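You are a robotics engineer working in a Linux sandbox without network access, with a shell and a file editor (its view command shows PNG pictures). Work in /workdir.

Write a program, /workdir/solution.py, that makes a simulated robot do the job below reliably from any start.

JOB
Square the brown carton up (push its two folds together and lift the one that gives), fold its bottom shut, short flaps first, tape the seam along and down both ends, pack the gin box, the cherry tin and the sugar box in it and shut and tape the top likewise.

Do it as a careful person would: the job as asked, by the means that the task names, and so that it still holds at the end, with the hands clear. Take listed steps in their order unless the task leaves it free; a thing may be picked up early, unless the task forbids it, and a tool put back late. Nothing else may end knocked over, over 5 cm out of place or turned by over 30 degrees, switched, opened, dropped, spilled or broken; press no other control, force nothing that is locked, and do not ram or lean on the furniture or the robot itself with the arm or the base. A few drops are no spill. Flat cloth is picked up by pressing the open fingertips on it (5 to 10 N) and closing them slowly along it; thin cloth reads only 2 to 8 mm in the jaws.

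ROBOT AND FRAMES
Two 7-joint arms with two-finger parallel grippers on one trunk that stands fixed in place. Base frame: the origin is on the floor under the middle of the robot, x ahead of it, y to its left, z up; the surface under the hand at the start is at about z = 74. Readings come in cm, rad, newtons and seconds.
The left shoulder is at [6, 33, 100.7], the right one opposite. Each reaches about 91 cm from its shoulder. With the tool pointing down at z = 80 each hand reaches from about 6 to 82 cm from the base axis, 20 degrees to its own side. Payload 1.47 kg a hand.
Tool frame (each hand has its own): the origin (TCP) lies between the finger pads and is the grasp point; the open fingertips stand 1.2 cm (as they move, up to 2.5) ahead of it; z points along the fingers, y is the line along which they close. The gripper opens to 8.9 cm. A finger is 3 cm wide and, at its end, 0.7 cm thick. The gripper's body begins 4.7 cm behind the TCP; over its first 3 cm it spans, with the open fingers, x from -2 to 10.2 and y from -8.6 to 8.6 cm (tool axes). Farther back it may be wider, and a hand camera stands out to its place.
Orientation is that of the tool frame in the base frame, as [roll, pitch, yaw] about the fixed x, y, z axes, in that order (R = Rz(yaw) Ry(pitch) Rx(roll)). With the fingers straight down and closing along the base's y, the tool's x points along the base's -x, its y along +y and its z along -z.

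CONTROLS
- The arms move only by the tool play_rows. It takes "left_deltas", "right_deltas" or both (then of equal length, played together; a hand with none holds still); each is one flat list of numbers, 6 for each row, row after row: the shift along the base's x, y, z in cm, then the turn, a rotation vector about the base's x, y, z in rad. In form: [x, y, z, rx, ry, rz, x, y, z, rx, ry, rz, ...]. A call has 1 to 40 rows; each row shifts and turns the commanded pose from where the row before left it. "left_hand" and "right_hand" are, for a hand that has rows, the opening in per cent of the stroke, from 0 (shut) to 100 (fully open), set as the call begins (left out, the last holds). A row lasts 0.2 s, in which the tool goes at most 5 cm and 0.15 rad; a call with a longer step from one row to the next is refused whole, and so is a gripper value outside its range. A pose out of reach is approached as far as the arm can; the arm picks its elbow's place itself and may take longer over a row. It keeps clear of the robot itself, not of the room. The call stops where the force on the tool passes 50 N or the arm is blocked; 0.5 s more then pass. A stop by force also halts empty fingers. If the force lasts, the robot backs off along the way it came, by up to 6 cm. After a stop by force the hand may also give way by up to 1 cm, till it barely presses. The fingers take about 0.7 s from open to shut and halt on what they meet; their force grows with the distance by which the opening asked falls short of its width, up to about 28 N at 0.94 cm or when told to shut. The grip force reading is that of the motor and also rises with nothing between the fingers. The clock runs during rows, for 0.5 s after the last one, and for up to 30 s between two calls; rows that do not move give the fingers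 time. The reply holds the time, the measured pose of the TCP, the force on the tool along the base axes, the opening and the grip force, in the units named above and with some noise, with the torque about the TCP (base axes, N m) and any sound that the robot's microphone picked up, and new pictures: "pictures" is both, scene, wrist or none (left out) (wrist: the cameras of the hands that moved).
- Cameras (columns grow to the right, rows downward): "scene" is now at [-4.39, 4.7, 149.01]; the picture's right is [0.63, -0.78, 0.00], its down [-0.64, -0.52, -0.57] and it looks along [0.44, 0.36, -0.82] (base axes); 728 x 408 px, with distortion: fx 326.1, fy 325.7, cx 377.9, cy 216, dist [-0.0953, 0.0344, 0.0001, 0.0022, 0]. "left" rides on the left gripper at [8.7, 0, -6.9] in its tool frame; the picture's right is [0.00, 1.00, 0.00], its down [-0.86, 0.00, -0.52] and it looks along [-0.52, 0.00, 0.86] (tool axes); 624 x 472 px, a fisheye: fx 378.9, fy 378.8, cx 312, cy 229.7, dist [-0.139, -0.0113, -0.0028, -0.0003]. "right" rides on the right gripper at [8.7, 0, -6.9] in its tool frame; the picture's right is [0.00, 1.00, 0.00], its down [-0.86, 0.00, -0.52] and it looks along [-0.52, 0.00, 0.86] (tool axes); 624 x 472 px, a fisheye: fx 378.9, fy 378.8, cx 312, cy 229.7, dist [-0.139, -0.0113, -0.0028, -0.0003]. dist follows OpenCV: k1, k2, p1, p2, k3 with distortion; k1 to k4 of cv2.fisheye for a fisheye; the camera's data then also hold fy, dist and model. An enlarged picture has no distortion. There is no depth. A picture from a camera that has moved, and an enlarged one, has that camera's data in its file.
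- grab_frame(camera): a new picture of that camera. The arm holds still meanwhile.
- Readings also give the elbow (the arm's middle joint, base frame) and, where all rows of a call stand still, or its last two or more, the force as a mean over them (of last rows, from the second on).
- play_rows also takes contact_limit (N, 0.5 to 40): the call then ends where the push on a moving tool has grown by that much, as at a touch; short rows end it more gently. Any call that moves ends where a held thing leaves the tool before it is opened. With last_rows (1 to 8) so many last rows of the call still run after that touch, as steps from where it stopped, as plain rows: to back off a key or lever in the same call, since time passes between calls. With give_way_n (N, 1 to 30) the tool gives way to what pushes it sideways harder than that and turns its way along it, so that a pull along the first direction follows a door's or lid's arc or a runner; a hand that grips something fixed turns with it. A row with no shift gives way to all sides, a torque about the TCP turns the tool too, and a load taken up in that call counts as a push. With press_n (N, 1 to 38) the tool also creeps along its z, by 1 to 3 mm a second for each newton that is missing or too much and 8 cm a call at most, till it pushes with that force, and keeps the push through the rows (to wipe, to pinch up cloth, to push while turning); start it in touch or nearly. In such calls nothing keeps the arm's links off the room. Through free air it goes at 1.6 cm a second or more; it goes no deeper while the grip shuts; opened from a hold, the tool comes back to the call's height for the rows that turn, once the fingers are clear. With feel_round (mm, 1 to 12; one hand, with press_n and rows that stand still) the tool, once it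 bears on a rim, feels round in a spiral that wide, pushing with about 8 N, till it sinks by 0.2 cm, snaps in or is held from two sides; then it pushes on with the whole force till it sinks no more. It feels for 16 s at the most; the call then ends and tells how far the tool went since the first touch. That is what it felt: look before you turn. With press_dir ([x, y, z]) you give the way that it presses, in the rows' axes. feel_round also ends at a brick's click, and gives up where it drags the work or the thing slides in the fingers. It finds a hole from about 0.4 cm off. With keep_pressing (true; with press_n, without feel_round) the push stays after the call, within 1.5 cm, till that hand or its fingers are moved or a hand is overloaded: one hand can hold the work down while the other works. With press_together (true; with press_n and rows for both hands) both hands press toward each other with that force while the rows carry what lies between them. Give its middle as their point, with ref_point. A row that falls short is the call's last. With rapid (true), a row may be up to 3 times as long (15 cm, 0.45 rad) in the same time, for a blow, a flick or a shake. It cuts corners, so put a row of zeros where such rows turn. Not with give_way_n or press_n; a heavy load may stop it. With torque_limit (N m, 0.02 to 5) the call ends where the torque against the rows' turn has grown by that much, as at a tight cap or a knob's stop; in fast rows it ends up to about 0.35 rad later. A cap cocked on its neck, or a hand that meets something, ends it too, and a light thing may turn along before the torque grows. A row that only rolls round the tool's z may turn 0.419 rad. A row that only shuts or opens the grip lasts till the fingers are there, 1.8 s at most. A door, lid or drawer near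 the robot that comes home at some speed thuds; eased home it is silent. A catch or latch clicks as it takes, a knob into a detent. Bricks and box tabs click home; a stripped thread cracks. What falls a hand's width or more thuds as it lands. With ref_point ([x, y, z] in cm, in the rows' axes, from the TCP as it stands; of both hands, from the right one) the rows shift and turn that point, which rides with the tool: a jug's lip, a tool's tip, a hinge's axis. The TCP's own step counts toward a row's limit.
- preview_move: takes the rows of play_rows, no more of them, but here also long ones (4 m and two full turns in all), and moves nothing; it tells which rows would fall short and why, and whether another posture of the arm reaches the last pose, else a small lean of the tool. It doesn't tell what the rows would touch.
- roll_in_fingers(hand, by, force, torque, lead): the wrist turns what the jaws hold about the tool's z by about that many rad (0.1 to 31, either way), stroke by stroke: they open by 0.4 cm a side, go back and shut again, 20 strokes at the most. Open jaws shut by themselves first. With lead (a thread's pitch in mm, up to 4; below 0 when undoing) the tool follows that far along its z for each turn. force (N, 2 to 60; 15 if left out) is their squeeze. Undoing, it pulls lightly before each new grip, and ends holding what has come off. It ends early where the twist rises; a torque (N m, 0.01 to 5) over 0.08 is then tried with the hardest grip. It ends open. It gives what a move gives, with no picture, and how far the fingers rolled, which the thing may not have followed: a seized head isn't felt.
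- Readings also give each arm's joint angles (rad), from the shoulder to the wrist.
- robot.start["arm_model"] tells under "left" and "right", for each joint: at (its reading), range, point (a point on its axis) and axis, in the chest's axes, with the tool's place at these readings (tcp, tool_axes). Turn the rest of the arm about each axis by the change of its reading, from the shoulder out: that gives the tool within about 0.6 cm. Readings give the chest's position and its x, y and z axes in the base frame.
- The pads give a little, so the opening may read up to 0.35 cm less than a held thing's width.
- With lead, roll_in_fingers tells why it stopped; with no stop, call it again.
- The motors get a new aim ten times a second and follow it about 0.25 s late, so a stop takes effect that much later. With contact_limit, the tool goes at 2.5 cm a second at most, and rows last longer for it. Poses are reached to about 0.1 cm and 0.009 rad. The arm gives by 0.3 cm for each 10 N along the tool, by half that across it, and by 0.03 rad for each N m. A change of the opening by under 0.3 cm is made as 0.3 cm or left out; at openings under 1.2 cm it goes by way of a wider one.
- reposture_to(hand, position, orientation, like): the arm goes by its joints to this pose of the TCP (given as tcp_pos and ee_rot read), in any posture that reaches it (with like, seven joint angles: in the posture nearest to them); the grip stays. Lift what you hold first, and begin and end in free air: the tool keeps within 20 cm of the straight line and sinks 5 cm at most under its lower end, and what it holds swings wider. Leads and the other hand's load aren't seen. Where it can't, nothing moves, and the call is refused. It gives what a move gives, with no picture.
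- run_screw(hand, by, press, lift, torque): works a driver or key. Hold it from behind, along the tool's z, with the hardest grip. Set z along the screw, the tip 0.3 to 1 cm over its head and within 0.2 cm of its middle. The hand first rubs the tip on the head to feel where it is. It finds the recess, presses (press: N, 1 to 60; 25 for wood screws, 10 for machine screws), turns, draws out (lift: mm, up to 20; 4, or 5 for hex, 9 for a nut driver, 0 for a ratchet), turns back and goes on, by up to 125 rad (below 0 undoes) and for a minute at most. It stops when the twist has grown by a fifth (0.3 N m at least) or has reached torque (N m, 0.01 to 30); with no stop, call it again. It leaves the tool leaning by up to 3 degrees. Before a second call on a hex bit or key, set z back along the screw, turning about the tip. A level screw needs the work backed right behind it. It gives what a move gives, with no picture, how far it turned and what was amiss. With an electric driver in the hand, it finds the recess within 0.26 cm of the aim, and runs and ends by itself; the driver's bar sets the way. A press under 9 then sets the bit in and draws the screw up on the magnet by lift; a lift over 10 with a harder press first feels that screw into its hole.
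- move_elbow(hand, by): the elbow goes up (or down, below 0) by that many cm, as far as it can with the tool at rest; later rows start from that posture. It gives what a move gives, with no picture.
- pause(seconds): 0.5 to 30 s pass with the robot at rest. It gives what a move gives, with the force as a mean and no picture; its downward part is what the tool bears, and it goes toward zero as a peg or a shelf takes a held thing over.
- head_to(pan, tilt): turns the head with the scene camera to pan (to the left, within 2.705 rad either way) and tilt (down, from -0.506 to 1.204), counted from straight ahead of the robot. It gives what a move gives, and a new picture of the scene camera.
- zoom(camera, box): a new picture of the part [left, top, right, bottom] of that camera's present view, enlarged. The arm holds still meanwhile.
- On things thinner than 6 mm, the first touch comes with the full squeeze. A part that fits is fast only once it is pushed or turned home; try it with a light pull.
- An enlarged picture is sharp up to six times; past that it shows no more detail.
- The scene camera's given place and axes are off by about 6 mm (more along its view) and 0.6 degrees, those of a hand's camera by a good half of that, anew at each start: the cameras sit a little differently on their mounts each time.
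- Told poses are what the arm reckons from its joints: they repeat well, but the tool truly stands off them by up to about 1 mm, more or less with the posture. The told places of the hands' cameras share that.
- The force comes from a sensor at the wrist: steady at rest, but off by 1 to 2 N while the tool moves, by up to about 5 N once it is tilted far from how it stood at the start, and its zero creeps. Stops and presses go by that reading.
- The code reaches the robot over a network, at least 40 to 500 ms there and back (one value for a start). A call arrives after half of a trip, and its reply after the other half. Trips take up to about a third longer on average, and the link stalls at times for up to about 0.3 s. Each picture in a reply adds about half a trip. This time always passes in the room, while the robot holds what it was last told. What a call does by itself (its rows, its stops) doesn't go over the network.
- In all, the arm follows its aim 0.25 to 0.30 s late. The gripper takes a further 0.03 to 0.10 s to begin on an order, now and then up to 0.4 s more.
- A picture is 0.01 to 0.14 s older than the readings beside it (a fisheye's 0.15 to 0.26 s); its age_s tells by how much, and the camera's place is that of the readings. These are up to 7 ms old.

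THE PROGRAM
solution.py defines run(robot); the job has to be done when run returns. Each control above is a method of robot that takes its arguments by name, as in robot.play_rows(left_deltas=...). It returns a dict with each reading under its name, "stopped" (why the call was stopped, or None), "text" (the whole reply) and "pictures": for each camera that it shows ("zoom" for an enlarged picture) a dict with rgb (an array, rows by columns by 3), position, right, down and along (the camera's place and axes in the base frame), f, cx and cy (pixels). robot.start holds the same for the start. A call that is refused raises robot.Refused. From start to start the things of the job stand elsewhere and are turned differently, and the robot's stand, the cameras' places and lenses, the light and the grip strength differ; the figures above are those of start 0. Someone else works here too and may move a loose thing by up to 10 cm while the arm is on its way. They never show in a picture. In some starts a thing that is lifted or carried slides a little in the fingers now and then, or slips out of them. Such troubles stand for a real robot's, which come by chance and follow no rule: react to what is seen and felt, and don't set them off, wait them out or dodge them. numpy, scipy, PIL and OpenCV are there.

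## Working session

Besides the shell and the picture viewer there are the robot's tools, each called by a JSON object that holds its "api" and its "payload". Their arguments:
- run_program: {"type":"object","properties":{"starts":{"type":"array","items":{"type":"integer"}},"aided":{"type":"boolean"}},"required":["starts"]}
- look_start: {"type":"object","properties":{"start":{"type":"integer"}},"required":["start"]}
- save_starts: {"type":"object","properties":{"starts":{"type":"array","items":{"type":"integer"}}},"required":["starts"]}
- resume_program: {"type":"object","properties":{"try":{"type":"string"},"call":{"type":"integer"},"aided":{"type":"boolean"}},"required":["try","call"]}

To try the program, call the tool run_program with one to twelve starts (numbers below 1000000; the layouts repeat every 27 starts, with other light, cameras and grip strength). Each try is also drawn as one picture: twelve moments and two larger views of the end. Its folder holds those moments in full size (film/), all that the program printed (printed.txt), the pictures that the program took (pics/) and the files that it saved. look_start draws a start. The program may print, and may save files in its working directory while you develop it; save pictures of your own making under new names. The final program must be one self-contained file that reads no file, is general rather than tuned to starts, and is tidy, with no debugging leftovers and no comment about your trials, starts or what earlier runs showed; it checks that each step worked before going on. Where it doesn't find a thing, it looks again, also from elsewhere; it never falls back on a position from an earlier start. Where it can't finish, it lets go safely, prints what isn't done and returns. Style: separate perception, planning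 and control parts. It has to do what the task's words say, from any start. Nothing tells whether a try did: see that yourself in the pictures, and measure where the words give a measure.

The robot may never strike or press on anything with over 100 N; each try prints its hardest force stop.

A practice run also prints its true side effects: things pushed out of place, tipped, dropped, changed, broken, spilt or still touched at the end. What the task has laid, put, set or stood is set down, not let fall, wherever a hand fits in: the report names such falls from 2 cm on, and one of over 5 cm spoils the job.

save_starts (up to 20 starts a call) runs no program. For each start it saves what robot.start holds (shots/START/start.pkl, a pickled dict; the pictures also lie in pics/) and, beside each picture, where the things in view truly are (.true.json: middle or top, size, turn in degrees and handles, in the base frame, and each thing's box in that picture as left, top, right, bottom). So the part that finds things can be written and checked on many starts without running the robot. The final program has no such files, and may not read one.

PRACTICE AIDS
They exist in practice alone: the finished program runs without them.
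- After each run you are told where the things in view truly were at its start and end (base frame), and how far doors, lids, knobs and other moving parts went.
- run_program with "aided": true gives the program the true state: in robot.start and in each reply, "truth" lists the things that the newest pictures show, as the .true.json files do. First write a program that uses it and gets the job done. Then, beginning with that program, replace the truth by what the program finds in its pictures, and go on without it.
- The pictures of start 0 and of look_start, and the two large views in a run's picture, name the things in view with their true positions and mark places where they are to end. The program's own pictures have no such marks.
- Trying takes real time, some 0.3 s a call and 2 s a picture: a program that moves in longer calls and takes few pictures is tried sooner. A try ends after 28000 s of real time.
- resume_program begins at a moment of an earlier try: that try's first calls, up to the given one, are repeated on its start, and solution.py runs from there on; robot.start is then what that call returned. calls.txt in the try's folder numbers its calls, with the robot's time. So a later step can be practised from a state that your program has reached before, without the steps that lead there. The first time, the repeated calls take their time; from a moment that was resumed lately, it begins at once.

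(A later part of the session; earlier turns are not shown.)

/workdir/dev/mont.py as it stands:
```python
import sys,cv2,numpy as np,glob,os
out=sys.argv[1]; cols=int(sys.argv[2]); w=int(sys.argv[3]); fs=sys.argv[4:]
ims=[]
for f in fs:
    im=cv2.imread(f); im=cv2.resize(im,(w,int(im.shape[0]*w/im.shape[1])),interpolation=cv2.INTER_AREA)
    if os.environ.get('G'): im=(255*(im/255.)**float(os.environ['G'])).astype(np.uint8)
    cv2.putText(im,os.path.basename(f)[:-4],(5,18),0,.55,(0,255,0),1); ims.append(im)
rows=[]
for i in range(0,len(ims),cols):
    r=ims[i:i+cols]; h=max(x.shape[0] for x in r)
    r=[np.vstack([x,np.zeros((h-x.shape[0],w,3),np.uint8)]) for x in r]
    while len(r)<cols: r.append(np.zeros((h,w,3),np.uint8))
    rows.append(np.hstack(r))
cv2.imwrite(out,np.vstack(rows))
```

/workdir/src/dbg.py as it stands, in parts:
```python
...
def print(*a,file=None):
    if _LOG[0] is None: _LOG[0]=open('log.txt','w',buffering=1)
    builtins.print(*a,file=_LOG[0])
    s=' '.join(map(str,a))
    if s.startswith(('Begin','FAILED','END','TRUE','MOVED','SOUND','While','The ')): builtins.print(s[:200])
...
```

{"api": "run_program", "payload": {"starts": [39,40,41,42,43,44,45,46,47,48,49,50], "aided": true}}

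```text
start 39: the program ran to its end; ended at 850 s after 449 calls; force stops 0; side effects: none; picture: runs/069_start39/film.png
truly, at the start (base frame, cm): brown carton middle [52.2, 12.6, 74.2], turned -74.0 degrees; gin box middle [65.3, 41.5, 75.7], turned -49.0 degrees; brown carton inside top [47.9, 11.4, 82.3], turned -74.0 degrees; cherry tin middle [52.6, 45.6, 76.0], turned -25.0 degrees; sugar box middle [40.8, 34.6, 75.7], turned 135.0 degrees; brown carton back bottom flap middle [47.8, -5.3, 75.1], turned to 0.0 degrees (shut 90.0, open 0.0); brown carton back wall middle [56.6, -2.8, 75.1], turned to 178.0 degrees (shut 90.0, open 0.0); brown carton front bottom flap middle [43.4, 10.1, 74.2], turned to 0.0 degrees (shut 90.0, open 0.0); brown carton left bottom flap middle [42.7, 14.1, 74.8], turned to 0.0 degrees (shut 90.0, open 0.0); brown carton left wall middle [51.1, 16.4, 74.8], turned to 2.0 degrees (shut 90.0, open 0.0); brown carton back top flap middle [65.4, -0.3, 75.1], turned to 0.0 degrees (shut 90.0, open 0.0); brown carton front top flap middle [61.0, 15.1, 74.2], turned to 0.0 degrees (shut 90.0, open 0.0); brown carton left top flap middle [59.5, 18.8, 74.8], turned to 0.0 degrees (shut 90.0, open 0.0); red tape gun middle [58.3, -22.8, 76.9], turned -7.0 degrees
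truly, at the end (base frame, cm): brown carton middle [49.8, 13.9, 79.2], turned 2.0 degrees; gin box middle [49.0, 5.1, 76.4], turned 135.0 degrees; brown carton inside top [50.1, 5.7, 74.8], turned 2.0 degrees; cherry tin middle [42.7, 3.1, 76.7], turned 83.0 degrees; sugar box middle [56.8, 8.8, 76.5], turned 47.0 degrees
truly, parts that move: brown carton back bottom flap turns from 90 (shut) to 0 (open) degrees: 0 at the start, 0 to 90.3 on the way, 90 at the end; brown carton back wall turns from 90 (shut) to 0 (open) degrees: 178 at the start, 45 to 178 on the way, 91.1 at the end; brown carton front bottom flap turns from 90 (shut) to 0 (open) degrees: 0 at the start, 0 to 90.3 on the way, 90 at the end; brown carton left bottom flap turns from 90 (shut) to 0 (open) degrees: 0 at the start, 0 to 154.2 on the way, 89.7 at the end; brown carton left wall turns from 90 (shut) to 0 (open) degrees: 2 at the start, 2 to 135 on the way, 88.9 at the end; brown carton back top flap turns from 90 (shut) to 0 (open) degrees: 0 at the start, -0.3 to 90.3 on the way, 90.2 at the end; brown carton front top flap turns from 90 (shut) to 0 (open) degrees: 0 at the start, 0 to 90.3 on the way, 90.2 at the end; brown carton left top flap turns from 90 (shut) to 0 (open) degrees: 0 at the start, 0 to 124.6 on the way, 89.9 at the end
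END after 20 park call 449 real 1339

start 40: the program ran to its end; ended at 822 s after 446 calls; force stops 0; side effects: none; picture: runs/069_start40/film.png
truly, at the start (base frame, cm): gin box middle [75.7, 42.1, 75.7], turned -159.0 degrees; brown carton inside top [55.7, 17.0, 82.3], turned -102.0 degrees; cherry tin middle [52.0, 44.4, 76.0], turned -129.0 degrees; sugar box middle [43.1, 39.6, 75.7], turned 110.0 degrees; brown carton back bottom flap middle [48.0, 2.3, 75.1], turned to 0.0 degrees (shut 90.0, open 0.0); brown carton back wall middle [56.9, 0.5, 75.1], turned to 178.0 degrees (shut 90.0, open 0.0); brown carton front bottom flap middle [51.2, 18.0, 74.2], turned to 0.0 degrees (shut 90.0, open 0.0); brown carton left bottom flap middle [52.3, 21.8, 74.8], turned to 0.0 degrees (shut 90.0, open 0.0); brown carton back top flap middle [65.9, -1.3, 75.1], turned to 0.0 degrees (shut 90.0, open 0.0); brown carton left wall middle [60.9, 20.1, 74.8], turned to 2.0 degrees (shut 90.0, open 0.0); brown carton front top flap middle [69.1, 14.3, 74.2], turned to 0.0 degrees (shut 90.0, open 0.0); brown carton left top flap middle [69.5, 18.3, 74.8], turned to 0.0 degrees (shut 90.0, open 0.0); red tape gun middle [61.7, -21.8, 76.9], turned -2.0 degrees
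truly, at the end (base frame, cm): brown carton middle [49.7, 14.0, 79.2], turned 2.0 degrees; gin box middle [49.5, 5.2, 76.4], turned -45.0 degrees; brown carton inside top [49.9, 5.8, 74.8], turned 2.0 degrees; cherry tin middle [42.7, 3.1, 76.7], turned -21.0 degrees; sugar box middle [56.8, 8.8, 76.5], turned 47.0 degrees
truly, parts that move: brown carton back bottom flap turns from 90 (shut) to 0 (open) degrees: 0 at the start, 0 to 90.3 on the way, 90 at the end; brown carton back wall turns from 90 (shut) to 0 (open) degrees: 178 at the start, 45 to 178 on the way, 91.1 at the end; brown carton front bottom flap turns from 90 (shut) to 0 (open) degrees: 0 at the start, 0 to 90.3 on the way, 90 at the end; brown carton left bottom flap turns from 90 (shut) to 0 (open) degrees: 0 at the start, 0 to 152.8 on the way, 89.7 at the end; brown carton back top flap turns from 90 (shut) to 0 (open) degrees: 0 at the start, -0.2 to 90.3 on the way, 90.2 at the end; brown carton left wall turns from 90 (shut) to 0 (open) degrees: 2 at the start, 2 to 135 on the way, 88.9 at the end; brown carton front top flap turns from 90 (shut) to 0 (open) degrees: 0 at the start, 0 to 90.3 on the way, 90.2 at the end; brown carton left top flap turns from 90 (shut) to 0 (open) degrees: 0 at the start, 0 to 123.5 on the way, 89.9 at the end
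END after 20 park call 446 real 1293

start 41: the program ran to its end; ended at 795 s after 440 calls; force stops 0; side effects: none; picture: runs/069_start41/film.png
truly, at the start (base frame, cm): brown carton middle [61.2, 14.7, 74.2], turned -62.0 degrees; gin box middle [74.7, 40.0, 75.7], turned -42.0 degrees; brown carton inside top [57.3, 12.6, 82.3], turned -62.0 degrees; cherry tin middle [62.3, 44.8, 76.0], turned 44.0 degrees; sugar box middle [54.1, 35.9, 75.7], turned -90.0 degrees; brown carton back bottom flap middle [60.5, -3.7, 75.1], turned to 0.0 degrees (shut 90.0, open 0.0); brown carton front bottom flap middle [53.1, 10.5, 74.2], turned to 0.0 degrees (shut 90.0, open 0.0); brown carton back wall middle [68.6, 0.5, 75.1], turned to 178.0 degrees (shut 90.0, open 0.0); brown carton left bottom flap middle [51.6, 14.2, 74.8], turned to 0.0 degrees (shut 90.0, open 0.0); red tape gun middle [69.9, -20.8, 76.9], turned 13.0 degrees; brown carton left wall middle [59.4, 18.3, 74.8], turned to 2.0 degrees (shut 90.0, open 0.0); brown carton left top flap middle [67.1, 22.3, 74.8], turned to 0.0 degrees (shut 90.0, open 0.0); brown carton back top flap middle [76.7, 4.7, 75.1], turned to 0.0 degrees (shut 90.0, open 0.0); brown carton front top flap middle [69.3, 18.9, 74.2], turned to 0.0 degrees (shut 90.0, open 0.0)
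truly, at the end (base frame, cm): brown carton middle [60.2, 6.6, 79.2], turned -8.0 degrees; gin box middle [58.4, -2.2, 76.4], turned 125.0 degrees; cherry tin middle [51.2, -2.8, 76.7], turned 142.0 degrees; sugar box middle [66.2, 0.2, 76.5], turned -143.0 degrees
truly, parts that move: brown carton back bottom flap turns from 90 (shut) to 0 (open) degrees: 0 at the start, 0 to 90.3 on the way, 90 at the end; brown carton front bottom flap turns from 90 (shut) to 0 (open) degrees: 0 at the start, -0.1 to 90.3 on the way, 90 at the end; brown carton back wall turns from 90 (shut) to 0 (open) degrees: 178 at the start, 45 to 178 on the way, 91.1 at the end; brown carton left bottom flap turns from 90 (shut) to 0 (open) degrees: 0 at the start, 0 to 149.7 on the way, 89.7 at the end; brown carton left wall turns from 90 (shut) to 0 (open) degrees: 2 at the start, 2 to 135 on the way, 88.9 at the end; brown carton left top flap turns from 90 (shut) to 0 (open) degrees: 0 at the start, 0 to 123.1 on the way, 89.9 at the end; brown carton back top flap turns from 90 (shut) to 0 (open) degrees: 0 at the start, -0.1 to 90.3 on the way, 90.2 at the end; brown carton front top flap turns from 90 (shut) to 0 (open) degrees: 0 at the start, 0 to 90.3 on the way, 90.2 at the end
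END after 20 park call 440 real 1230

start 42: the program ran to its end; ended at 840 s after 473 calls; force stops 0; side effects: none; picture: runs/069_start42/film.png
truly, at the start (base frame, cm): gin box middle [72.2, 42.8, 75.7], turned 170.0 degrees; brown carton inside top [62.0, 18.2, 82.3], turned -109.0 degrees; cherry tin middle [59.4, 36.4, 76.0], turned 153.0 degrees; sugar box middle [58.4, 45.0, 75.7], turned -3.0 degrees; brown carton right bottom flap middle [51.4, 0.8, 74.5], turned to -0.0 degrees (shut 90.0, open 0.0); brown carton back bottom flap middle [52.3, 4.7, 75.1], turned to 0.0 degrees (shut 90.0, open 0.0); brown carton back wall middle [61.0, 1.7, 75.1], turned to 178.0 degrees (shut 90.0, open 0.0); brown carton back top flap middle [69.6, -1.4, 75.1], turned to 0.0 degrees (shut 90.0, open 0.0); brown carton left bottom flap middle [59.3, 23.4, 74.8], turned to 0.0 degrees (shut 90.0, open 0.0); brown carton front bottom flap middle [57.6, 19.8, 74.2], turned to 0.0 degrees (shut 90.0, open 0.0); brown carton left wall middle [67.6, 20.5, 74.8], turned to 2.0 degrees (shut 90.0, open 0.0); brown carton front top flap middle [74.9, 13.7, 74.2], turned to 0.0 degrees (shut 90.0, open 0.0); brown carton left top flap middle [75.8, 17.6, 74.8], turned to 0.0 degrees (shut 90.0, open 0.0); red tape gun middle [75.6, -24.7, 76.9], turned -1.0 degrees
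truly, at the end (base frame, cm): brown carton middle [60.7, 6.0, 79.2], turned -10.0 degrees; gin box middle [57.5, -2.3, 76.4], turned -57.0 degrees; cherry tin middle [50.4, -3.3, 76.7], turned -112.0 degrees; sugar box middle [65.9, -0.4, 76.5], turned -145.0 degrees
truly, parts that move: brown carton right bottom flap turns from 90 (shut) to 0 (open) degrees: -0 at the start, -0 to 152.3 on the way, 89.7 at the end; brown carton back bottom flap turns from 90 (shut) to 0 (open) degrees: 0 at the start, 0 to 90.3 on the way, 90 at the end; brown carton back wall turns from 90 (shut) to 0 (open) degrees: 178 at the start, 45 to 178 on the way, 91.1 at the end; brown carton back top flap turns from 90 (shut) to 0 (open) degrees: 0 at the start, 0 to 90.3 on the way, 90.1 at the end; brown carton left bottom flap turns from 90 (shut) to 0 (open) degrees: 0 at the start, 0 to 149.8 on the way, 89.7 at the end; brown carton front bottom flap turns from 90 (shut) to 0 (open) degrees: 0 at the start, 0 to 90.3 on the way, 90 at the end; brown carton left wall turns from 90 (shut) to 0 (open) degrees: 2 at the start, 2 to 135 on the way, 88.9 at the end; brown carton front top flap turns from 90 (shut) to 0 (open) degrees: 0 at the start, 0 to 90.3 on the way, 90.2 at the end
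END after 20 park call 473 real 1263

start 43: the program ran to its end; ended at 767 s after 438 calls; force stops 0; side effects: none; picture: runs/069_start43/film.png
truly, at the start (base frame, cm): brown carton middle [57.7, 17.8, 74.2], turned -80.0 degrees; gin box middle [67.7, 40.8, 75.7], turned 86.0 degrees; brown carton inside top [53.3, 17.1, 82.3], turned -80.0 degrees; cherry tin middle [58.0, 39.6, 76.0], turned -83.0 degrees; sugar box middle [45.3, 42.4, 75.7], turned 160.0 degrees; brown carton back bottom flap middle [51.4, 0.5, 75.1], turned to 0.0 degrees (shut 90.0, open 0.0); brown carton back wall middle [60.4, 2.1, 75.1], turned to 178.0 degrees (shut 90.0, open 0.0); brown carton front bottom flap middle [48.7, 16.3, 74.2], turned to 0.0 degrees (shut 90.0, open 0.0); brown carton left bottom flap middle [48.4, 20.3, 74.8], turned to 0.0 degrees (shut 90.0, open 0.0); brown carton back top flap middle [69.4, 3.6, 75.1], turned to 0.0 degrees (shut 90.0, open 0.0); red tape gun middle [61.6, -19.0, 76.9], turned -10.0 degrees; brown carton left wall middle [57.0, 21.8, 74.8], turned to 2.0 degrees (shut 90.0, open 0.0); brown carton front top flap middle [66.7, 19.4, 74.2], turned to 0.0 degrees (shut 90.0, open 0.0); brown carton left top flap middle [65.6, 23.3, 74.8], turned to 0.0 degrees (shut 90.0, open 0.0)
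truly, at the end (base frame, cm): brown carton middle [49.7, 14.0, 79.2], turned 2.0 degrees; gin box middle [49.5, 5.0, 76.4], turned -44.0 degrees; brown carton inside top [50.0, 5.8, 74.8], turned 2.0 degrees; cherry tin middle [42.4, 3.1, 76.7], turned 25.0 degrees; sugar box middle [56.8, 9.1, 76.5], turned 47.0 degrees
truly, parts that move: brown carton back bottom flap turns from 90 (shut) to 0 (open) degrees: 0 at the start, 0 to 90.3 on the way, 90 at the end; brown carton back wall turns from 90 (shut) to 0 (open) degrees: 178 at the start, 45 to 178 on the way, 91 at the end; brown carton front bottom flap turns from 90 (shut) to 0 (open) degrees: 0 at the start, -0.4 to 90.3 on the way, 90 at the end; brown carton left bottom flap turns from 90 (shut) to 0 (open) degrees: 0 at the start, 0 to 149.7 on the way, 89.7 at the end; brown carton back top flap turns from 90 (shut) to 0 (open) degrees: 0 at the start, 0 to 90.3 on the way, 90.2 at the end; brown carton left wall turns from 90 (shut) to 0 (open) degrees: 2 at the start, 2 to 135 on the way, 89 at the end; brown carton front top flap turns from 90 (shut) to 0 (open) degrees: 0 at the start, 0 to 90.3 on the way, 90.2 at the end; brown carton left top flap turns from 90 (shut) to 0 (open) degrees: 0 at the start, 0 to 124.1 on the way, 89.9 at the end
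The posture was refused right [ 1.3  -1.18 -0.36  2.13 -0.4   2.13  0.68] [ 0.07  0.15  0.18  2.32 -1.81  0.31  2.1 ]
END after 20 park call 438 real 1180

start 44: the program ran to its end; ended at 1080 s after 524 calls; force stops 0; side effects: none; picture: runs/069_start44/film.png
truly, at the start (base frame, cm): brown carton middle [50.8, 13.4, 74.2], turned -75.0 degrees; gin box middle [72.8, 44.0, 75.7], turned -76.0 degrees; brown carton inside top [46.5, 12.3, 82.3], turned -75.0 degrees; cherry tin middle [44.6, 40.4, 76.0], turned 12.0 degrees; sugar box middle [44.5, 32.6, 75.7], turned -3.0 degrees; brown carton back wall middle [54.9, -2.0, 75.1], turned to 178.0 degrees (shut 90.0, open 0.0); brown carton back bottom flap middle [46.1, -4.4, 75.1], turned to 0.0 degrees (shut 90.0, open 0.0); brown carton back top flap middle [63.8, 0.4, 75.1], turned to 0.0 degrees (shut 90.0, open 0.0); red tape gun middle [58.6, -20.3, 76.9], turned 3.0 degrees; brown carton front bottom flap middle [41.9, 11.0, 74.2], turned to 0.0 degrees (shut 90.0, open 0.0); brown carton left wall middle [49.7, 17.3, 74.8], turned to 2.0 degrees (shut 90.0, open 0.0); brown carton front top flap middle [59.6, 15.8, 74.2], turned to 0.0 degrees (shut 90.0, open 0.0); brown carton left bottom flap middle [41.3, 15.0, 74.8], turned to 0.0 degrees (shut 90.0, open 0.0); brown carton left top flap middle [58.2, 19.6, 74.8], turned to 0.0 degrees (shut 90.0, open 0.0); leaflet middle [89.3, -2.2, 87.3], turned -85.0 degrees
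truly, at the end (base frame, cm): brown carton middle [49.9, 14.1, 79.2], turned 1.0 degrees; gin box middle [49.2, 5.3, 76.4], turned 134.0 degrees; brown carton inside top [50.1, 5.9, 74.8], turned 1.0 degrees; cherry tin middle [42.5, 3.2, 76.7], turned 119.0 degrees; sugar box middle [56.6, 8.6, 76.5], turned -134.0 degrees
truly, parts that move: brown carton back wall turns from 90 (shut) to 0 (open) degrees: 178 at the start, 45 to 178 on the way, 91.1 at the end; brown carton back bottom flap turns from 90 (shut) to 0 (open) degrees: 0 at the start, 0 to 90.3 on the way, 90 at the end; brown carton back top flap turns from 90 (shut) to 0 (open) degrees: 0 at the start, -0.3 to 90.3 on the way, 90.1 at the end; brown carton front bottom flap turns from 90 (shut) to 0 (open) degrees: 0 at the start, -0.1 to 90.3 on the way, 90 at the end; brown carton left wall turns from 90 (shut) to 0 (open) degrees: 2 at the start, 2 to 135 on the way, 88.9 at the end; brown carton front top flap turns from 90 (shut) to 0 (open) degrees: 0 at the start, 0 to 90.3 on the way, 90.2 at the end; brown carton left bottom flap turns from 90 (shut) to 0 (open) degrees: 0 at the start, 0 to 152.5 on the way, 89.7 at the end; brown carton left top flap turns from 90 (shut) to 0 (open) degrees: 0 at the start, 0 to 124.8 on the way, 89.9 at the end
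Beginning a step anew: a move did not get to its end: stopped in row 5 (left hand): the held thing left the tool; the commanded pose is now the measured one.
Beginning a step anew: a move did not get to its end: stopped in row 8 (right hand): the held thing left the tool; the commanded pose is now the measured one.
END after 20 park call 524 real 1569

start 45: the program ran to its end; ended at 914 s after 449 calls; force stops 0; side effects: none; picture: runs/069_start45/film.png
truly, at the start (base frame, cm): brown carton middle [37.8, 24.4, 74.2], turned -92.0 degrees; gin box middle [58.6, 54.4, 75.7], turned 1.0 degrees; brown carton inside top [33.4, 24.6, 82.3], turned -92.0 degrees; cherry tin middle [39.1, 51.5, 76.0], turned -19.0 degrees; sugar box middle [28.7, 46.4, 75.7], turned 6.0 degrees; brown carton back wall middle [37.2, 8.4, 75.1], turned to 178.0 degrees (shut 90.0, open 0.0); brown carton back top flap middle [46.3, 8.0, 75.1], turned to 0.0 degrees (shut 90.0, open 0.0); brown carton back bottom flap middle [28.0, 8.8, 75.1], turned to 0.0 degrees (shut 90.0, open 0.0); brown carton left top flap middle [46.7, 28.0, 74.8], turned to 0.0 degrees (shut 90.0, open 0.0); brown carton left wall middle [38.0, 28.4, 74.8], turned to 2.0 degrees (shut 90.0, open 0.0); red tape gun middle [47.4, -10.4, 76.9], turned -19.0 degrees; brown carton left bottom flap middle [29.3, 28.8, 74.8], turned to 0.0 degrees (shut 90.0, open 0.0); brown carton front top flap middle [46.9, 24.0, 74.2], turned to 0.0 degrees (shut 90.0, open 0.0); brown carton front bottom flap middle [28.7, 24.8, 74.2], turned to 0.0 degrees (shut 90.0, open 0.0); leaflet middle [75.3, 16.8, 87.3], turned -89.0 degrees
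truly, at the end (base frame, cm): brown carton middle [44.0, 21.6, 79.2], turned 14.0 degrees; gin box middle [46.3, 14.6, 76.4], turned -31.0 degrees; brown carton inside top [46.0, 13.7, 74.8], turned 14.0 degrees; cherry tin middle [52.7, 18.2, 76.7], turned -78.0 degrees; sugar box middle [40.2, 9.2, 76.5], turned 60.0 degrees; brown carton left top flap middle [38.3, 11.7, 83.9], turned to 89.9 degrees (shut 90.0, open 0.0); brown carton front top flap middle [45.0, 17.6, 84.3], turned to 90.2 degrees (shut 90.0, open 0.0); brown carton left wall middle [34.4, 10.6, 79.2], turned to 88.9 degrees (shut 90.0, open 0.0)
truly, parts that move: brown carton back wall turns from 90 (shut) to 0 (open) degrees: 178 at the start, 45 to 178 on the way, 91.1 at the end; brown carton back top flap turns from 90 (shut) to 0 (open) degrees: 0 at the start, -0.3 to 90.3 on the way, 90.1 at the end; brown carton back bottom flap turns from 90 (shut) to 0 (open) degrees: 0 at the start, 0 to 90.3 on the way, 90 at the end; brown carton left top flap turns from 90 (shut) to 0 (open) degrees: 0 at the start, 0 to 123.2 on the way, 89.9 at the end; brown carton left wall turns from 90 (shut) to 0 (open) degrees: 2 at the start, 2 to 135 on the way, 88.9 at the end; brown carton left bottom flap turns from 90 (shut) to 0 (open) degrees: 0 at the start, 0 to 148.9 on the way, 89.7 at the end; brown carton front top flap turns from 90 (shut) to 0 (open) degrees: 0 at the start, 0 to 90.3 on the way, 90.2 at the end; brown carton front bottom flap turns from 90 (shut) to 0 (open) degrees: 0 at the start, 0 to 90.3 on the way, 90 at the end
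The gun has to swing [ 2.33 -1.25 -1.05  2.13  1.75 -0.76 -0.61]
The posture was refused right [ 2.33 -1.25 -1.05  2.13  1.75 -0.76 -0.61] [ 0.99 -0.35 -0.15  2.51 -1.04  0.92  1.8 ]
Beginning a step anew: a move was refused: it found no way there; nothing moved.
The gun has to swing [ 2.33 -1.24 -1.05  2.13  1.76 -0.76 -0.62]
The posture was refused right [ 2.33 -1.24 -1.05  2.13  1.76 -0.76 -0.62] [ 0.99 -0.35 -0.15  2.51 -1.04  0.92  1.8 ]
END after 20 park call 449 real 1400

start 46: the program ran to its end; ended at 847 s after 434 calls; force stops 0; side effects: none; picture: runs/069_start46/film.png
truly, at the start (base frame, cm): brown carton middle [64.7, 11.1, 74.2], turned -90.0 degrees; gin box middle [75.1, 27.7, 75.7], turned -3.0 degrees; brown carton inside top [60.2, 11.0, 82.3], turned -90.0 degrees; cherry tin middle [63.5, 34.1, 76.0], turned 168.0 degrees; sugar box middle [50.2, 28.2, 75.7], turned 70.0 degrees; brown carton back bottom flap middle [55.7, -5.0, 75.1], turned to 0.0 degrees (shut 90.0, open 0.0); brown carton right bottom flap middle [56.1, -9.0, 74.5], turned to -0.0 degrees (shut 90.0, open 0.0); brown carton left bottom flap middle [55.9, 15.0, 74.8], turned to 0.0 degrees (shut 90.0, open 0.0); brown carton front bottom flap middle [55.6, 11.0, 74.2], turned to 0.0 degrees (shut 90.0, open 0.0); brown carton back wall middle [64.8, -4.9, 75.1], turned to 178.0 degrees (shut 90.0, open 0.0); brown carton left wall middle [64.7, 15.1, 74.8], turned to 2.0 degrees (shut 90.0, open 0.0)
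truly, at the end (base frame, cm): brown carton middle [54.2, 12.2, 79.2], turned -3.0 degrees; gin box middle [55.1, 3.1, 76.4], turned 46.0 degrees; brown carton inside top [53.8, 4.0, 74.8], turned -3.0 degrees; cherry tin middle [61.7, 1.4, 76.7], turned 20.0 degrees; sugar box middle [48.0, 6.8, 76.5], turned 130.0 degrees
truly, parts that move: brown carton back bottom flap turns from 90 (shut) to 0 (open) degrees: 0 at the start, 0 to 90.3 on the way, 90 at the end; brown carton right bottom flap turns from 90 (shut) to 0 (open) degrees: -0 at the start, -0 to 148.2 on the way, 89.7 at the end; brown carton left bottom flap turns from 90 (shut) to 0 (open) degrees: 0 at the start, 0 to 149.7 on the way, 89.7 at the end; brown carton front bottom flap turns from 90 (shut) to 0 (open) degrees: 0 at the start, -0.1 to 90.3 on the way, 90 at the end; brown carton back wall turns from 90 (shut) to 0 (open) degrees: 178 at the start, 45 to 178 on the way, 91.1 at the end; brown carton left wall turns from 90 (shut) to 0 (open) degrees: 2 at the start, 2 to 135 on the way, 88.9 at the end; brown carton left top flap turns from 90 (shut) to 0 (open) degrees: 0 at the start, -0.4 to 123.9 on the way, 89.9 at the end; brown carton front top flap turns from 90 (shut) to 0 (open) degrees: 0 at the start, -1.4 to 90.3 on the way, 90.2 at the end
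END after 20 park call 434 real 1275

start 47: the program ran to its end; ended at 844 s after 437 calls; force stops 0; side effects: none; picture: runs/069_start47/film.png
truly, at the start (base frame, cm): gin box middle [68.8, 40.5, 75.7], turned -85.0 degrees; brown carton inside top [52.3, 16.0, 82.3], turned -90.0 degrees; cherry tin middle [59.5, 36.7, 76.0], turned -126.0 degrees; sugar box middle [41.7, 36.4, 75.7], turned 83.0 degrees; brown carton back bottom flap middle [47.7, 0.0, 75.1], turned to 0.0 degrees (shut 90.0, open 0.0); brown carton back wall middle [56.8, 0.0, 75.1], turned to 178.0 degrees (shut 90.0, open 0.0); brown carton front bottom flap middle [47.7, 16.0, 74.2], turned to 0.0 degrees (shut 90.0, open 0.0); brown carton left bottom flap middle [48.1, 20.0, 74.8], turned to 0.0 degrees (shut 90.0, open 0.0); brown carton left wall middle [56.8, 20.0, 74.8], turned to 2.0 degrees (shut 90.0, open 0.0); brown carton back top flap middle [65.9, 0.0, 75.1], turned to 0.0 degrees (shut 90.0, open 0.0); brown carton front top flap middle [65.9, 16.0, 74.2], turned to 0.0 degrees (shut 90.0, open 0.0); brown carton left top flap middle [65.5, 20.0, 74.8], turned to 0.0 degrees (shut 90.0, open 0.0); red tape gun middle [61.7, -21.8, 76.9], turned -2.0 degrees
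truly, at the end (base frame, cm): brown carton middle [50.2, 13.6, 79.2], turned 2.0 degrees; gin box middle [49.8, 4.5, 76.4], turned 136.0 degrees; brown carton inside top [50.5, 5.5, 74.8], turned 2.0 degrees; cherry tin middle [43.2, 2.5, 76.7], turned -18.0 degrees; sugar box middle [57.3, 8.1, 76.5], turned 47.0 degrees
truly, parts that move: brown carton back bottom flap turns from 90 (shut) to 0 (open) degrees: 0 at the start, 0 to 90.3 on the way, 90 at the end; brown carton back wall turns from 90 (shut) to 0 (open) degrees: 178 at the start, 45 to 178 on the way, 91.2 at the end; brown carton front bottom flap turns from 90 (shut) to 0 (open) degrees: 0 at the start, -0.2 to 90.3 on the way, 90 at the end; brown carton left bottom flap turns from 90 (shut) to 0 (open) degrees: 0 at the start, 0 to 151.4 on the way, 89.7 at the end; brown carton left wall turns from 90 (shut) to 0 (open) degrees: 2 at the start, 2 to 135 on the way, 88.8 at the end; brown carton back top flap turns from 90 (shut) to 0 (open) degrees: 0 at the start, -0.4 to 90.3 on the way, 90.1 at the end; brown carton front top flap turns from 90 (shut) to 0 (open) degrees: 0 at the start, 0 to 90.3 on the way, 90.2 at the end; brown carton left top flap turns from 90 (shut) to 0 (open) degrees: 0 at the start, 0 to 126.3 on the way, 89.9 at the end
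END after 20 park call 437 real 1254

start 48: the program ran to its end; ended at 954 s after 462 calls; force stops 0; side effects: none; picture: runs/069_start48/film.png
truly, at the start (base frame, cm): brown carton middle [40.7, 19.7, 74.2], turned -98.0 degrees; gin box middle [62.6, 33.8, 75.7], turned -96.0 degrees; brown carton inside top [36.3, 20.3, 82.3], turned -98.0 degrees; cherry tin middle [50.6, 44.9, 76.0], turned -48.0 degrees; sugar box middle [39.5, 46.9, 75.7], turned -95.0 degrees; brown carton back top flap middle [47.6, 2.7, 75.1], turned to 0.0 degrees (shut 90.0, open 0.0); brown carton back wall middle [38.6, 3.9, 75.1], turned to 178.0 degrees (shut 90.0, open 0.0); red tape gun middle [52.9, -17.4, 76.9], turned 14.0 degrees; brown carton back bottom flap middle [29.5, 5.1, 75.1], turned to 0.0 degrees (shut 90.0, open 0.0); brown carton front top flap middle [49.8, 18.5, 74.2], turned to 0.0 degrees (shut 90.0, open 0.0); brown carton left top flap middle [49.9, 22.5, 74.8], turned to 0.0 degrees (shut 90.0, open 0.0); brown carton left wall middle [41.2, 23.7, 74.8], turned to 2.0 degrees (shut 90.0, open 0.0); brown carton left bottom flap middle [32.6, 24.9, 74.8], turned to 0.0 degrees (shut 90.0, open 0.0); brown carton front bottom flap middle [31.7, 20.9, 74.2], turned to 0.0 degrees (shut 90.0, open 0.0); leaflet middle [79.8, 17.4, 87.3], turned -87.0 degrees
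truly, at the end (base frame, cm): brown carton middle [49.5, 13.8, 79.2], turned 2.0 degrees; gin box middle [50.5, 6.5, 76.4], turned -44.0 degrees; cherry tin middle [57.5, 8.3, 76.7], turned -119.0 degrees; sugar box middle [43.2, 2.6, 76.5], turned 47.0 degrees
truly, parts that move: brown carton back top flap turns from 90 (shut) to 0 (open) degrees: 0 at the start, -0.7 to 90.3 on the way, 90.2 at the end; brown carton back wall turns from 90 (shut) to 0 (open) degrees: 178 at the start, 45 to 178 on the way, 91.2 at the end; brown carton back bottom flap turns from 90 (shut) to 0 (open) degrees: 0 at the start, 0 to 90.3 on the way, 90 at the end; brown carton front top flap turns from 90 (shut) to 0 (open) degrees: 0 at the start, 0 to 90.3 on the way, 90.2 at the end; brown carton left top flap turns from 90 (shut) to 0 (open) degrees: 0 at the start, 0 to 123.5 on the way, 90 at the end; brown carton left wall turns from 90 (shut) to 0 (open) degrees: 2 at the start, 2 to 135 on the way, 88.8 at the end; brown carton left bottom flap turns from 90 (shut) to 0 (open) degrees: 0 at the start, 0 to 150.6 on the way, 89.7 at the end; brown carton front bottom flap turns from 90 (shut) to 0 (open) degrees: 0 at the start, -0.1 to 90.3 on the way, 90 at the end
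TRUE MOVE 235 gin box [62.6 33.8 75.7] [63.5 39.  75.7] -96.0 0
TRUE MOVE 236 gin box [63.5 39.  75.7] [64.3 43.5 75.7] -96.0 0
Beginning a step anew: the gin box is not between the fingers.
END after 20 park call 462 real 1408

start 49: the program ran to its end; ended at 841 s after 473 calls; force stops 0; side effects: none; picture: runs/069_start49/film.png
truly, at the start (base frame, cm): gin box middle [81.8, 39.1, 75.7], turned 148.0 degrees; brown carton inside top [60.3, 8.8, 82.3], turned -113.0 degrees; cherry tin middle [69.3, 29.3, 76.0], turned -41.0 degrees; sugar box middle [57.8, 37.4, 75.7], turned 75.0 degrees; brown carton back wall middle [58.3, -7.7, 75.1], turned to 178.0 degrees (shut 90.0, open 0.0); brown carton back bottom flap middle [49.9, -4.2, 75.1], turned to 0.0 degrees (shut 90.0, open 0.0); brown carton right bottom flap middle [48.7, -8.1, 74.5], turned to -0.0 degrees (shut 90.0, open 0.0); brown carton back top flap middle [66.8, -11.2, 75.1], turned to 0.0 degrees (shut 90.0, open 0.0); brown carton front bottom flap middle [56.0, 10.5, 74.2], turned to 0.0 degrees (shut 90.0, open 0.0); brown carton left bottom flap middle [57.9, 14.1, 74.8], turned to 0.0 degrees (shut 90.0, open 0.0); brown carton left wall middle [66.0, 10.8, 74.8], turned to 2.0 degrees (shut 90.0, open 0.0); brown carton front top flap middle [72.9, 3.6, 74.2], turned to 0.0 degrees (shut 90.0, open 0.0); red tape gun middle [72.5, -25.6, 76.9], turned 15.0 degrees; brown carton left top flap middle [74.1, 7.4, 74.8], turned to 0.0 degrees (shut 90.0, open 0.0)
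truly, at the end (base frame, cm): brown carton middle [53.8, 12.2, 79.2], turned -3.0 degrees; gin box middle [54.6, 4.5, 76.4], turned 131.0 degrees; brown carton inside top [53.4, 4.1, 74.8], turned -3.0 degrees; cherry tin middle [61.5, 6.1, 76.7], turned -119.0 degrees; sugar box middle [46.9, 1.8, 76.5], turned -139.0 degrees
truly, parts that move: brown carton back wall turns from 90 (shut) to 0 (open) degrees: 178 at the start, 45 to 178 on the way, 91 at the end; brown carton back bottom flap turns from 90 (shut) to 0 (open) degrees: 0 at the start, 0 to 90.3 on the way, 90 at the end; brown carton right bottom flap turns from 90 (shut) to 0 (open) degrees: -0 at the start, -0 to 149.4 on the way, 89.7 at the end; brown carton back top flap turns from 90 (shut) to 0 (open) degrees: 0 at the start, -0.4 to 90.3 on the way, 90.2 at the end; brown carton front bottom flap turns from 90 (shut) to 0 (open) degrees: 0 at the start, 0 to 90.3 on the way, 90 at the end; brown carton left bottom flap turns from 90 (shut) to 0 (open) degrees: 0 at the start, 0 to 149.3 on the way, 89.7 at the end; brown carton left wall turns from 90 (shut) to 0 (open) degrees: 2 at the start, 2 to 135 on the way, 89 at the end; brown carton front top flap turns from 90 (shut) to 0 (open) degrees: 0 at the start, -1.5 to 90.3 on the way, 90.3 at the end
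The posture was refused right [-0.5  -0.97  0.19  2.17  0.16  1.93 -0.6 ] [ 0.88  0.12 -0.05  1.86  0.01  1.16  2.43]
END after 20 park call 473 real 1291

start 50: the program ran to its end; ended at 1033 s after 453 calls; force stops 0; side effects: none; picture: runs/069_start50/film.png
truly, at the start (base frame, cm): brown carton middle [52.1, 14.8, 74.2], turned -72.0 degrees; gin box middle [68.7, 44.6, 75.7], turned 0.0 degrees; brown carton inside top [47.9, 13.5, 82.3], turned -72.0 degrees; cherry tin middle [61.0, 33.6, 76.0], turned -21.0 degrees; sugar box middle [46.9, 39.0, 75.7], turned -117.0 degrees; brown carton back bottom flap middle [48.2, -3.2, 75.1], turned to 0.0 degrees (shut 90.0, open 0.0); brown carton front bottom flap middle [43.4, 12.1, 74.2], turned to 0.0 degrees (shut 90.0, open 0.0); brown carton back wall middle [56.9, -0.4, 75.1], turned to 178.0 degrees (shut 90.0, open 0.0); brown carton left bottom flap middle [42.6, 16.0, 74.8], turned to 0.0 degrees (shut 90.0, open 0.0); brown carton left wall middle [50.9, 18.6, 74.8], turned to 2.0 degrees (shut 90.0, open 0.0); brown carton back top flap middle [65.6, 2.3, 75.1], turned to 0.0 degrees (shut 90.0, open 0.0); brown carton front top flap middle [60.8, 17.6, 74.2], turned to 0.0 degrees (shut 90.0, open 0.0); brown carton left top flap middle [59.2, 21.3, 74.8], turned to 0.0 degrees (shut 90.0, open 0.0); red tape gun middle [65.0, -20.9, 76.9], turned -6.0 degrees
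truly, at the end (base frame, cm): brown carton middle [49.6, 13.9, 79.2], turned 2.0 degrees; gin box middle [49.1, 4.9, 76.4], turned 135.0 degrees; brown carton inside top [49.8, 5.8, 74.8], turned 2.0 degrees; cherry tin middle [42.5, 3.1, 76.7], turned 93.0 degrees; sugar box middle [56.7, 8.7, 76.5], turned -134.0 degrees
truly, parts that move: brown carton back bottom flap turns from 90 (shut) to 0 (open) degrees: 0 at the start, 0 to 90.3 on the way, 90 at the end; brown carton front bottom flap turns from 90 (shut) to 0 (open) degrees: 0 at the start, -0.2 to 90.3 on the way, 90 at the end; brown carton back wall turns from 90 (shut) to 0 (open) degrees: 178 at the start, 45 to 178 on the way, 91.2 at the end; brown carton left bottom flap turns from 90 (shut) to 0 (open) degrees: 0 at the start, 0 to 153 on the way, 89.7 at the end; brown carton left wall turns from 90 (shut) to 0 (open) degrees: 2 at the start, 2 to 135 on the way, 88.8 at the end; brown carton back top flap turns from 90 (shut) to 0 (open) degrees: 0 at the start, -0.4 to 90.3 on the way, 90.1 at the end; brown carton front top flap turns from 90 (shut) to 0 (open) degrees: 0 at the start, 0 to 90.3 on the way, 90.2 at the end; brown carton left top flap turns from 90 (shut) to 0 (open) degrees: 0 at the start, 0 to 124.5 on the way, 89.9 at the end
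TRUE MOVE 254 cherry tin [61.  33.6 76. ] [58.3 29.2 76. ] -15.0 0
Beginning a step anew: something is in the way of a hand.
END after 20 park call 453 real 1477
```

```bash
cd /workdir; ls runs/069_start45/film | tail -3; for s in 39 40 41 42 43 44 45 46 47 48 49 50; do ls runs/069_start$s/pics/*_zoom.png | tail -1; done > /tmp/l; python3 dev/mont.py pics/a.png 4 400 $(cat /tmp/l); python3 dev/edge2.py runs/069_* | cut -c1-160 | tail -30; grep -n -B3 -A22 "The gun has to swing" runs/069_start45/log.txt | cut -c1-220 | grep -v "^[0-9]*- *\^\|^[0-9]*- *~" | head -70
```

```text
09_665s.png
10_772s.png
11_914s.png
069 39 ok   top92 plan far -0.70 near 0.41 gun [0.21 0.35 0.3 ] TOTAL near 0.71 seat z 0.37 0.72 rips 2
069 39 ok   top85 plan far -0.05 near 0.18 gun [0.2  0.38 0.45] TOTAL near 0.63 seat z 0.40 0.49 rips 2
069 40 ok   top92 plan far -0.57 near 0.46 gun [0.35 0.49 0.4 ] TOTAL near 0.86 seat z -0.51 -0.55 rips 3
069 40 ok   top85 plan far -0.05 near -0.01 gun [0.23 0.37 0.51] TOTAL near 0.50 seat z -0.31 -0.15 rips 2
069 41 ok   top92 plan far -0.50 near -0.02 gun [0.67 0.59 0.82] TOTAL near 0.80 seat z -0.24 -0.29 rips 2
069 41 ok   top85 plan far -0.17 near 0.15 gun [1.04 1.39 1.14] TOTAL near 1.29 seat z -0.09 -0.64 rips 2
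069 42 ok   top92 plan far -0.48 near 0.11 gun [0.78 0.62 0.74] TOTAL near 0.85 seat z 0.42 0.29 rips 2
069 42 ok   top85 plan far -0.23 near -0.10 gun [0.6  0.52 0.53] TOTAL near 0.44 seat z 0.27 0.29 rips 2
069 43 ok   top92 plan far -0.52 near 0.43 gun [0.43 0.51 0.61] TOTAL near 1.04 seat z 0.47 0.19 rips 3
069 43 ok   top85 plan far -0.01 near -0.02 gun [0.81 0.74 0.64] TOTAL near 0.62 seat z 0.37 0.22 rips 2
069 44 ok   top92 plan far -0.47 near 0.35 gun [0.47 0.33 0.46] TOTAL near 0.81 seat z 0.11 0.09 rips 2
069 44 ok   top85 plan far 0.11 near 0.08 gun [0.55 0.5  0.46] TOTAL near 0.54 seat z 0.21 0.17 rips 2
069 45 ok   top92 plan far -0.35 near -0.06 gun [0.37 0.62 0.62] TOTAL near 0.56 seat z -0.57 -0.42 rips 2
069 45 ok   top85 plan far -0.04 near 0.05 gun [0.5  0.32 0.47] TOTAL near 0.52 seat z -0.48 -0.30 rips 2
069 46 ok   top92 plan far 0.04 near 0.48 gun [0.61 0.52 0.84] TOTAL near 1.32 seat z 0.01 -0.16 rips 3
069 46 ok   top85 plan far 0.19 near 0.29 gun [0.42 0.36 0.52] TOTAL near 0.81 seat z 0.42 -0.03 rips 3
069 47 ok   top92 plan far -0.41 near 0.72 gun [0.6  0.42 0.39] TOTAL near 1.11 seat z 0.27 0.21 rips 2
069 47 ok   top85 plan far 0.05 near 0.26 gun [0.56 0.58 0.66] TOTAL near 0.92 seat z 0.26 0.00 rips 2
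069 48 ok   top92 plan far -0.80 near 0.54 gun [0.49 0.56 0.45] TOTAL near 0.99 seat z 0.09 0.06 rips 2
069 48 ok   top85 plan far -0.03 near -0.01 gun [0.44 0.2  0.54] TOTAL near 0.53 seat z 0.02 0.00 rips 2
069 49 ok   top92 plan far -0.77 near 0.44 gun [0.41 0.35 0.42] TOTAL near 0.86 seat z 0.20 0.49 rips 3
069 49 ok   top85 plan far -0.11 near -0.01 gun [0.42 0.56 0.7 ] TOTAL near 0.68 seat z 0.21 0.49 rips 2
069 50 ok   top92 plan far -0.39 near 0.43 gun [0.48 0.54 0.67] TOTAL near 1.10 seat z -0.12 -0.07 rips 2
069 50 ok   top85 plan far -0.11 near 0.05 gun [0.49 0.5  0.5 ] TOTAL near 0.55 seat z -0.02 -0.17 rips 2
235-tape contrast [0.29 0.28 0.29 0.27]
236-== 19 return_gun call 425 t 874.8
237-preview right hand would fall short: row 3, 4, 5, 6 (row 3: joint 1, 6 at its end (1 is at the shoulder); short by 2.1 cm and 0.0 rad; another posture of the arm reaches the last pose)
238:The gun has to swing [ 2.33 -1.25 -1.05  2.13  1.75 -0.76 -0.61]
239-The posture was refused right [ 2.33 -1.25 -1.05  2.13  1.75 -0.76 -0.61] [ 0.99 -0.35 -0.15  2.51 -1.04  0.92  1.8 ]
240-Beginning a step anew: a move was refused: it found no way there; nothing moved.
241-Traceback (most recent call last):
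247-Refused: it found no way there; nothing moved
248-
249-During handling of the above exception, another exception occurred:
250-
251-Traceback (most recent call last):
252-  File "solution.py", line 1418, in reposture
253-    self.call('reposture_to', like=posture.tolist(), **goal)
255-  File "solution.py", line 1305, in call
256-    raise Trouble(f'a move was refused: {refusal}')
257-<run_path>.Trouble: a move was refused: it found no way there; nothing moved
258-
259-During handling of the above exception, another exception occurred:
260-
--
279-TROUBLE t 877.9 | l [23.03, 31.97, 116.0] F[0.2, -0.2, -0.3] w0.0 | r [47.61, -1.62, 107.03] F[0.6, -0.8, -3.9] w2.2
280-  # TROUBLE bB=90 bT=90 bW=91 fT=90 lB=90 lT=90 lW=89 rB=90 rT=90 rW=89 | ([44.0, 21.6, 79.2], 14.0, 90)
281-preview right hand would fall short: row 3, 4, 5, 6 (row 3: joint 1, 6 at its end (1 is at the shoulder); short by 2.1 cm and 0.0 rad; another posture of the arm reaches the last pose)
282:The gun has to swing [ 2.33 -1.24 -1.05  2.13  1.76 -0.76 -0.62]
283-The posture was refused right [ 2.33 -1.24 -1.05  2.13  1.76 -0.76 -0.62] [ 0.99 -0.35 -0.15  2.51 -1.04  0.92  1.8 ]
284-  slip h [-0.    0.1  -0.09] about v -1.3 about w -0.3
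285-laid t 904.5 | l [23.03, 31.97, 116.0] F[0.1, -0.1, 0.2] w2.0 | r [42.6, -10.66, 76.93] F[0.7, -0.9, 0.3] w2.2
286-sight tape gun (38.4 -9.3 -18.2) (38.8 -9.5 -18.3) 0.87 0.04
287-== 20 park call 448 t 908.7
288-END after 20 park call 449 real 1400
```

View /workdir/pics/a.png

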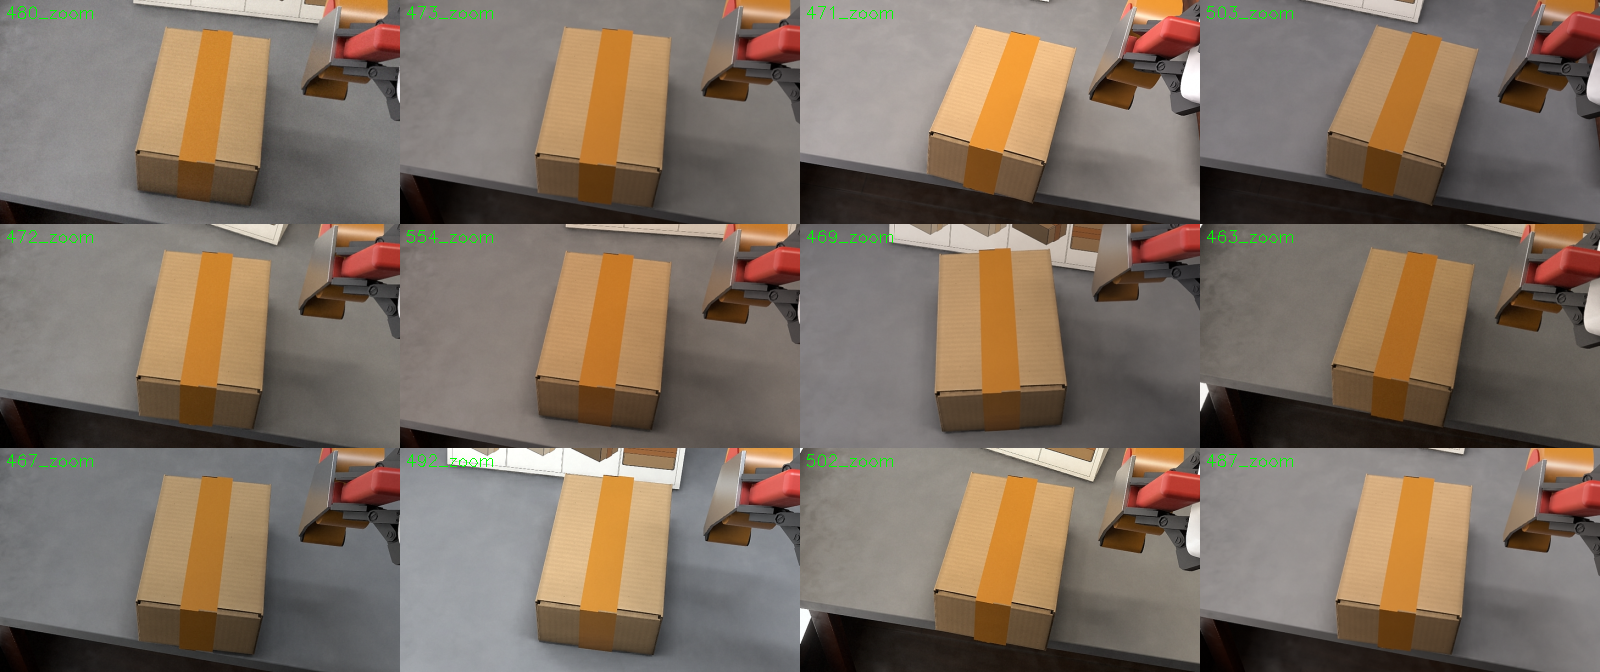

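```bash
cd /workdir; cat dev/edge2.py; grep -n "held t\|^  # \|aside t" runs/069_start47/log.txt | sed -n 5,16p | cut -c1-200; ls pics | head -30; python3 - <<'EOF'
from PIL import Image
im=Image.open('/workdir/runs/069_start45/film/11_914s.png'); print(im.size)
EOF
```

```text
import glob,re,sys
import numpy as np
for f in sorted(sum([glob.glob(a+'/log.txt') for a in sys.argv[1:]],[])):
    L=open(f).read().split('\n'); R=[]; sl=[]; err=None
    for i,l in enumerate(L):
        if l.startswith('weights'): R=[]; sl=[]
        if l.startswith('  roll'):
            m=re.match(r'  roll \[(.*?)\] (\d+) F \[(.*?)\] err \[(.*?)\](.*)',l); v=lambda s:np.array(s.split(),float)
            R.append((v(m[1]),int(m[2]),v(m[3]),v(m[4]),m[5]))
        if l.startswith('  slip h'): m=re.match(r'  slip h \[(.*?)\] about v (\S+)',l); sl.append(-(float(m[1].split()[2])+23.6*np.sin(np.radians(float(m[2])))))
        if l.startswith('seat'): seat=[np.array(x.split(),float) for x in re.findall(r'\[(.*?)\]',l)]
        if l.startswith('tape contrast') and L[i-1].startswith('tape contrast') and R:
            c=np.array(l[15:-1].split(),float); top=max(r[0][2] for r in R)
            k=max(j for j,r in enumerate(R) if r[0][2]==top); w=[r for r in R[k+2:] if r[1]==50]
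            m=re.search(r'-> \((.*?)\).*err (\S+) (\S+) z\S+ yaw (\S+)',L[i-2])
            if not m: continue
            x,y,yaw=map(float,m[1].split()); x-=float(m[2]); y-=float(m[3]); yaw-=float(m[4]); ac=np.array([-np.sin(np.radians(yaw)),np.cos(np.radians(yaw))])
            near=(w[0][0][:2]-(x,y))@ac; far=(R[0][0][:2]-(x,y))@ac
            print(f.split('/')[1][:3]+f.split('start')[1][:2].strip('/').rjust(3),'ok  ' if c.min()>.1 else 'FAIL','top%.0f'%top,'plan far %.2f near %.2f'%(far,near),'gun',np.round(sl,2),'TOTAL near %.2f'%(near+sl[-1]),'seat z %.2f %.2f'%(seat[0][2],seat.__getitem__(0)[2]+seat[1][2]),'rips',sum('rip' in r[4] for r in w[1:]))
40:  #  bW=91 lB=151 lW=89 rB=151 rW=89 | ([38.6, 6.1, 87.1], -90.0, 90)
51:  #  bB=90 bW=92 fB=89 lB=90 lW=88 rB=90 rW=88 | ([50.6, -2.1, 87.1], 2.0, 90)
60:held t 264.8 | l [40.37, 5.96, 95.13] F[-2.1, 0.8, 12.1] w3.99 | r [61.39, -8.55, 118.59] F[0.6, -0.6, -3.5] w2.2
61:  #  bB=90 bW=92 fB=90 lB=90 lW=88 | ([50.5, -2.2, 87.1], 2.0, 90)
78:aside t 309.9 | l [49.28, 13.0, 94.79] F[-3.5, 0.9, 10.1] w0.0 | r [55.93, 6.33, 112.99] F[1.4, -0.8, 4.1] w2.2
79:  #  bB=90 bW=92 fB=90 lB=90 lW=88 rB=90 rW=88 | ([50.5, -2.3, 87.1], 2.0, 90)
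172:  #  bB=90 bW=92 fB=90 lB=90 lT=126 lW=88 rB=90 rT=125 rW=88 | ([55.6, 5.2, 79.2], -93.0, 90)
185:  #  bB=90 bT=87 bW=92 fB=90 lB=90 lT=96 lW=88 rB=90 rT=96 rW=88 | ([49.7, 14.1, 79.2], 1.0, 90)
191:  #  bB=90 bT=47 bW=91 fB=90 fT=88 lB=90 lT=90 lW=89 rB=90 rT=90 rW=89 | ([50.0, 13.6, 79.2], 2.0, 90)
200:held t 743.8 | l [40.13, 5.19, 87.18] F[-0.9, 1.3, 11.5] w3.99 | r [61.42, -9.23, 111.2] F[1.0, -0.3, -3.9] w2.2
201:  #  bB=90 bT=90 bW=91 fB=90 fT=90 lB=90 lT=90 lW=89 rB=90 rT=90 | ([50.0, 13.6, 79.2], 2.0, 90)
212:aside t 777.9 | l [48.9, 12.4, 86.89] F[-4.1, 1.9, 9.2] w0.0 | r [55.94, 5.66, 105.7] F[2.5, -0.2, 3.6] w2.2
a.png
b.png
m0.png
m1.png
m2.png
(640, 400)
```

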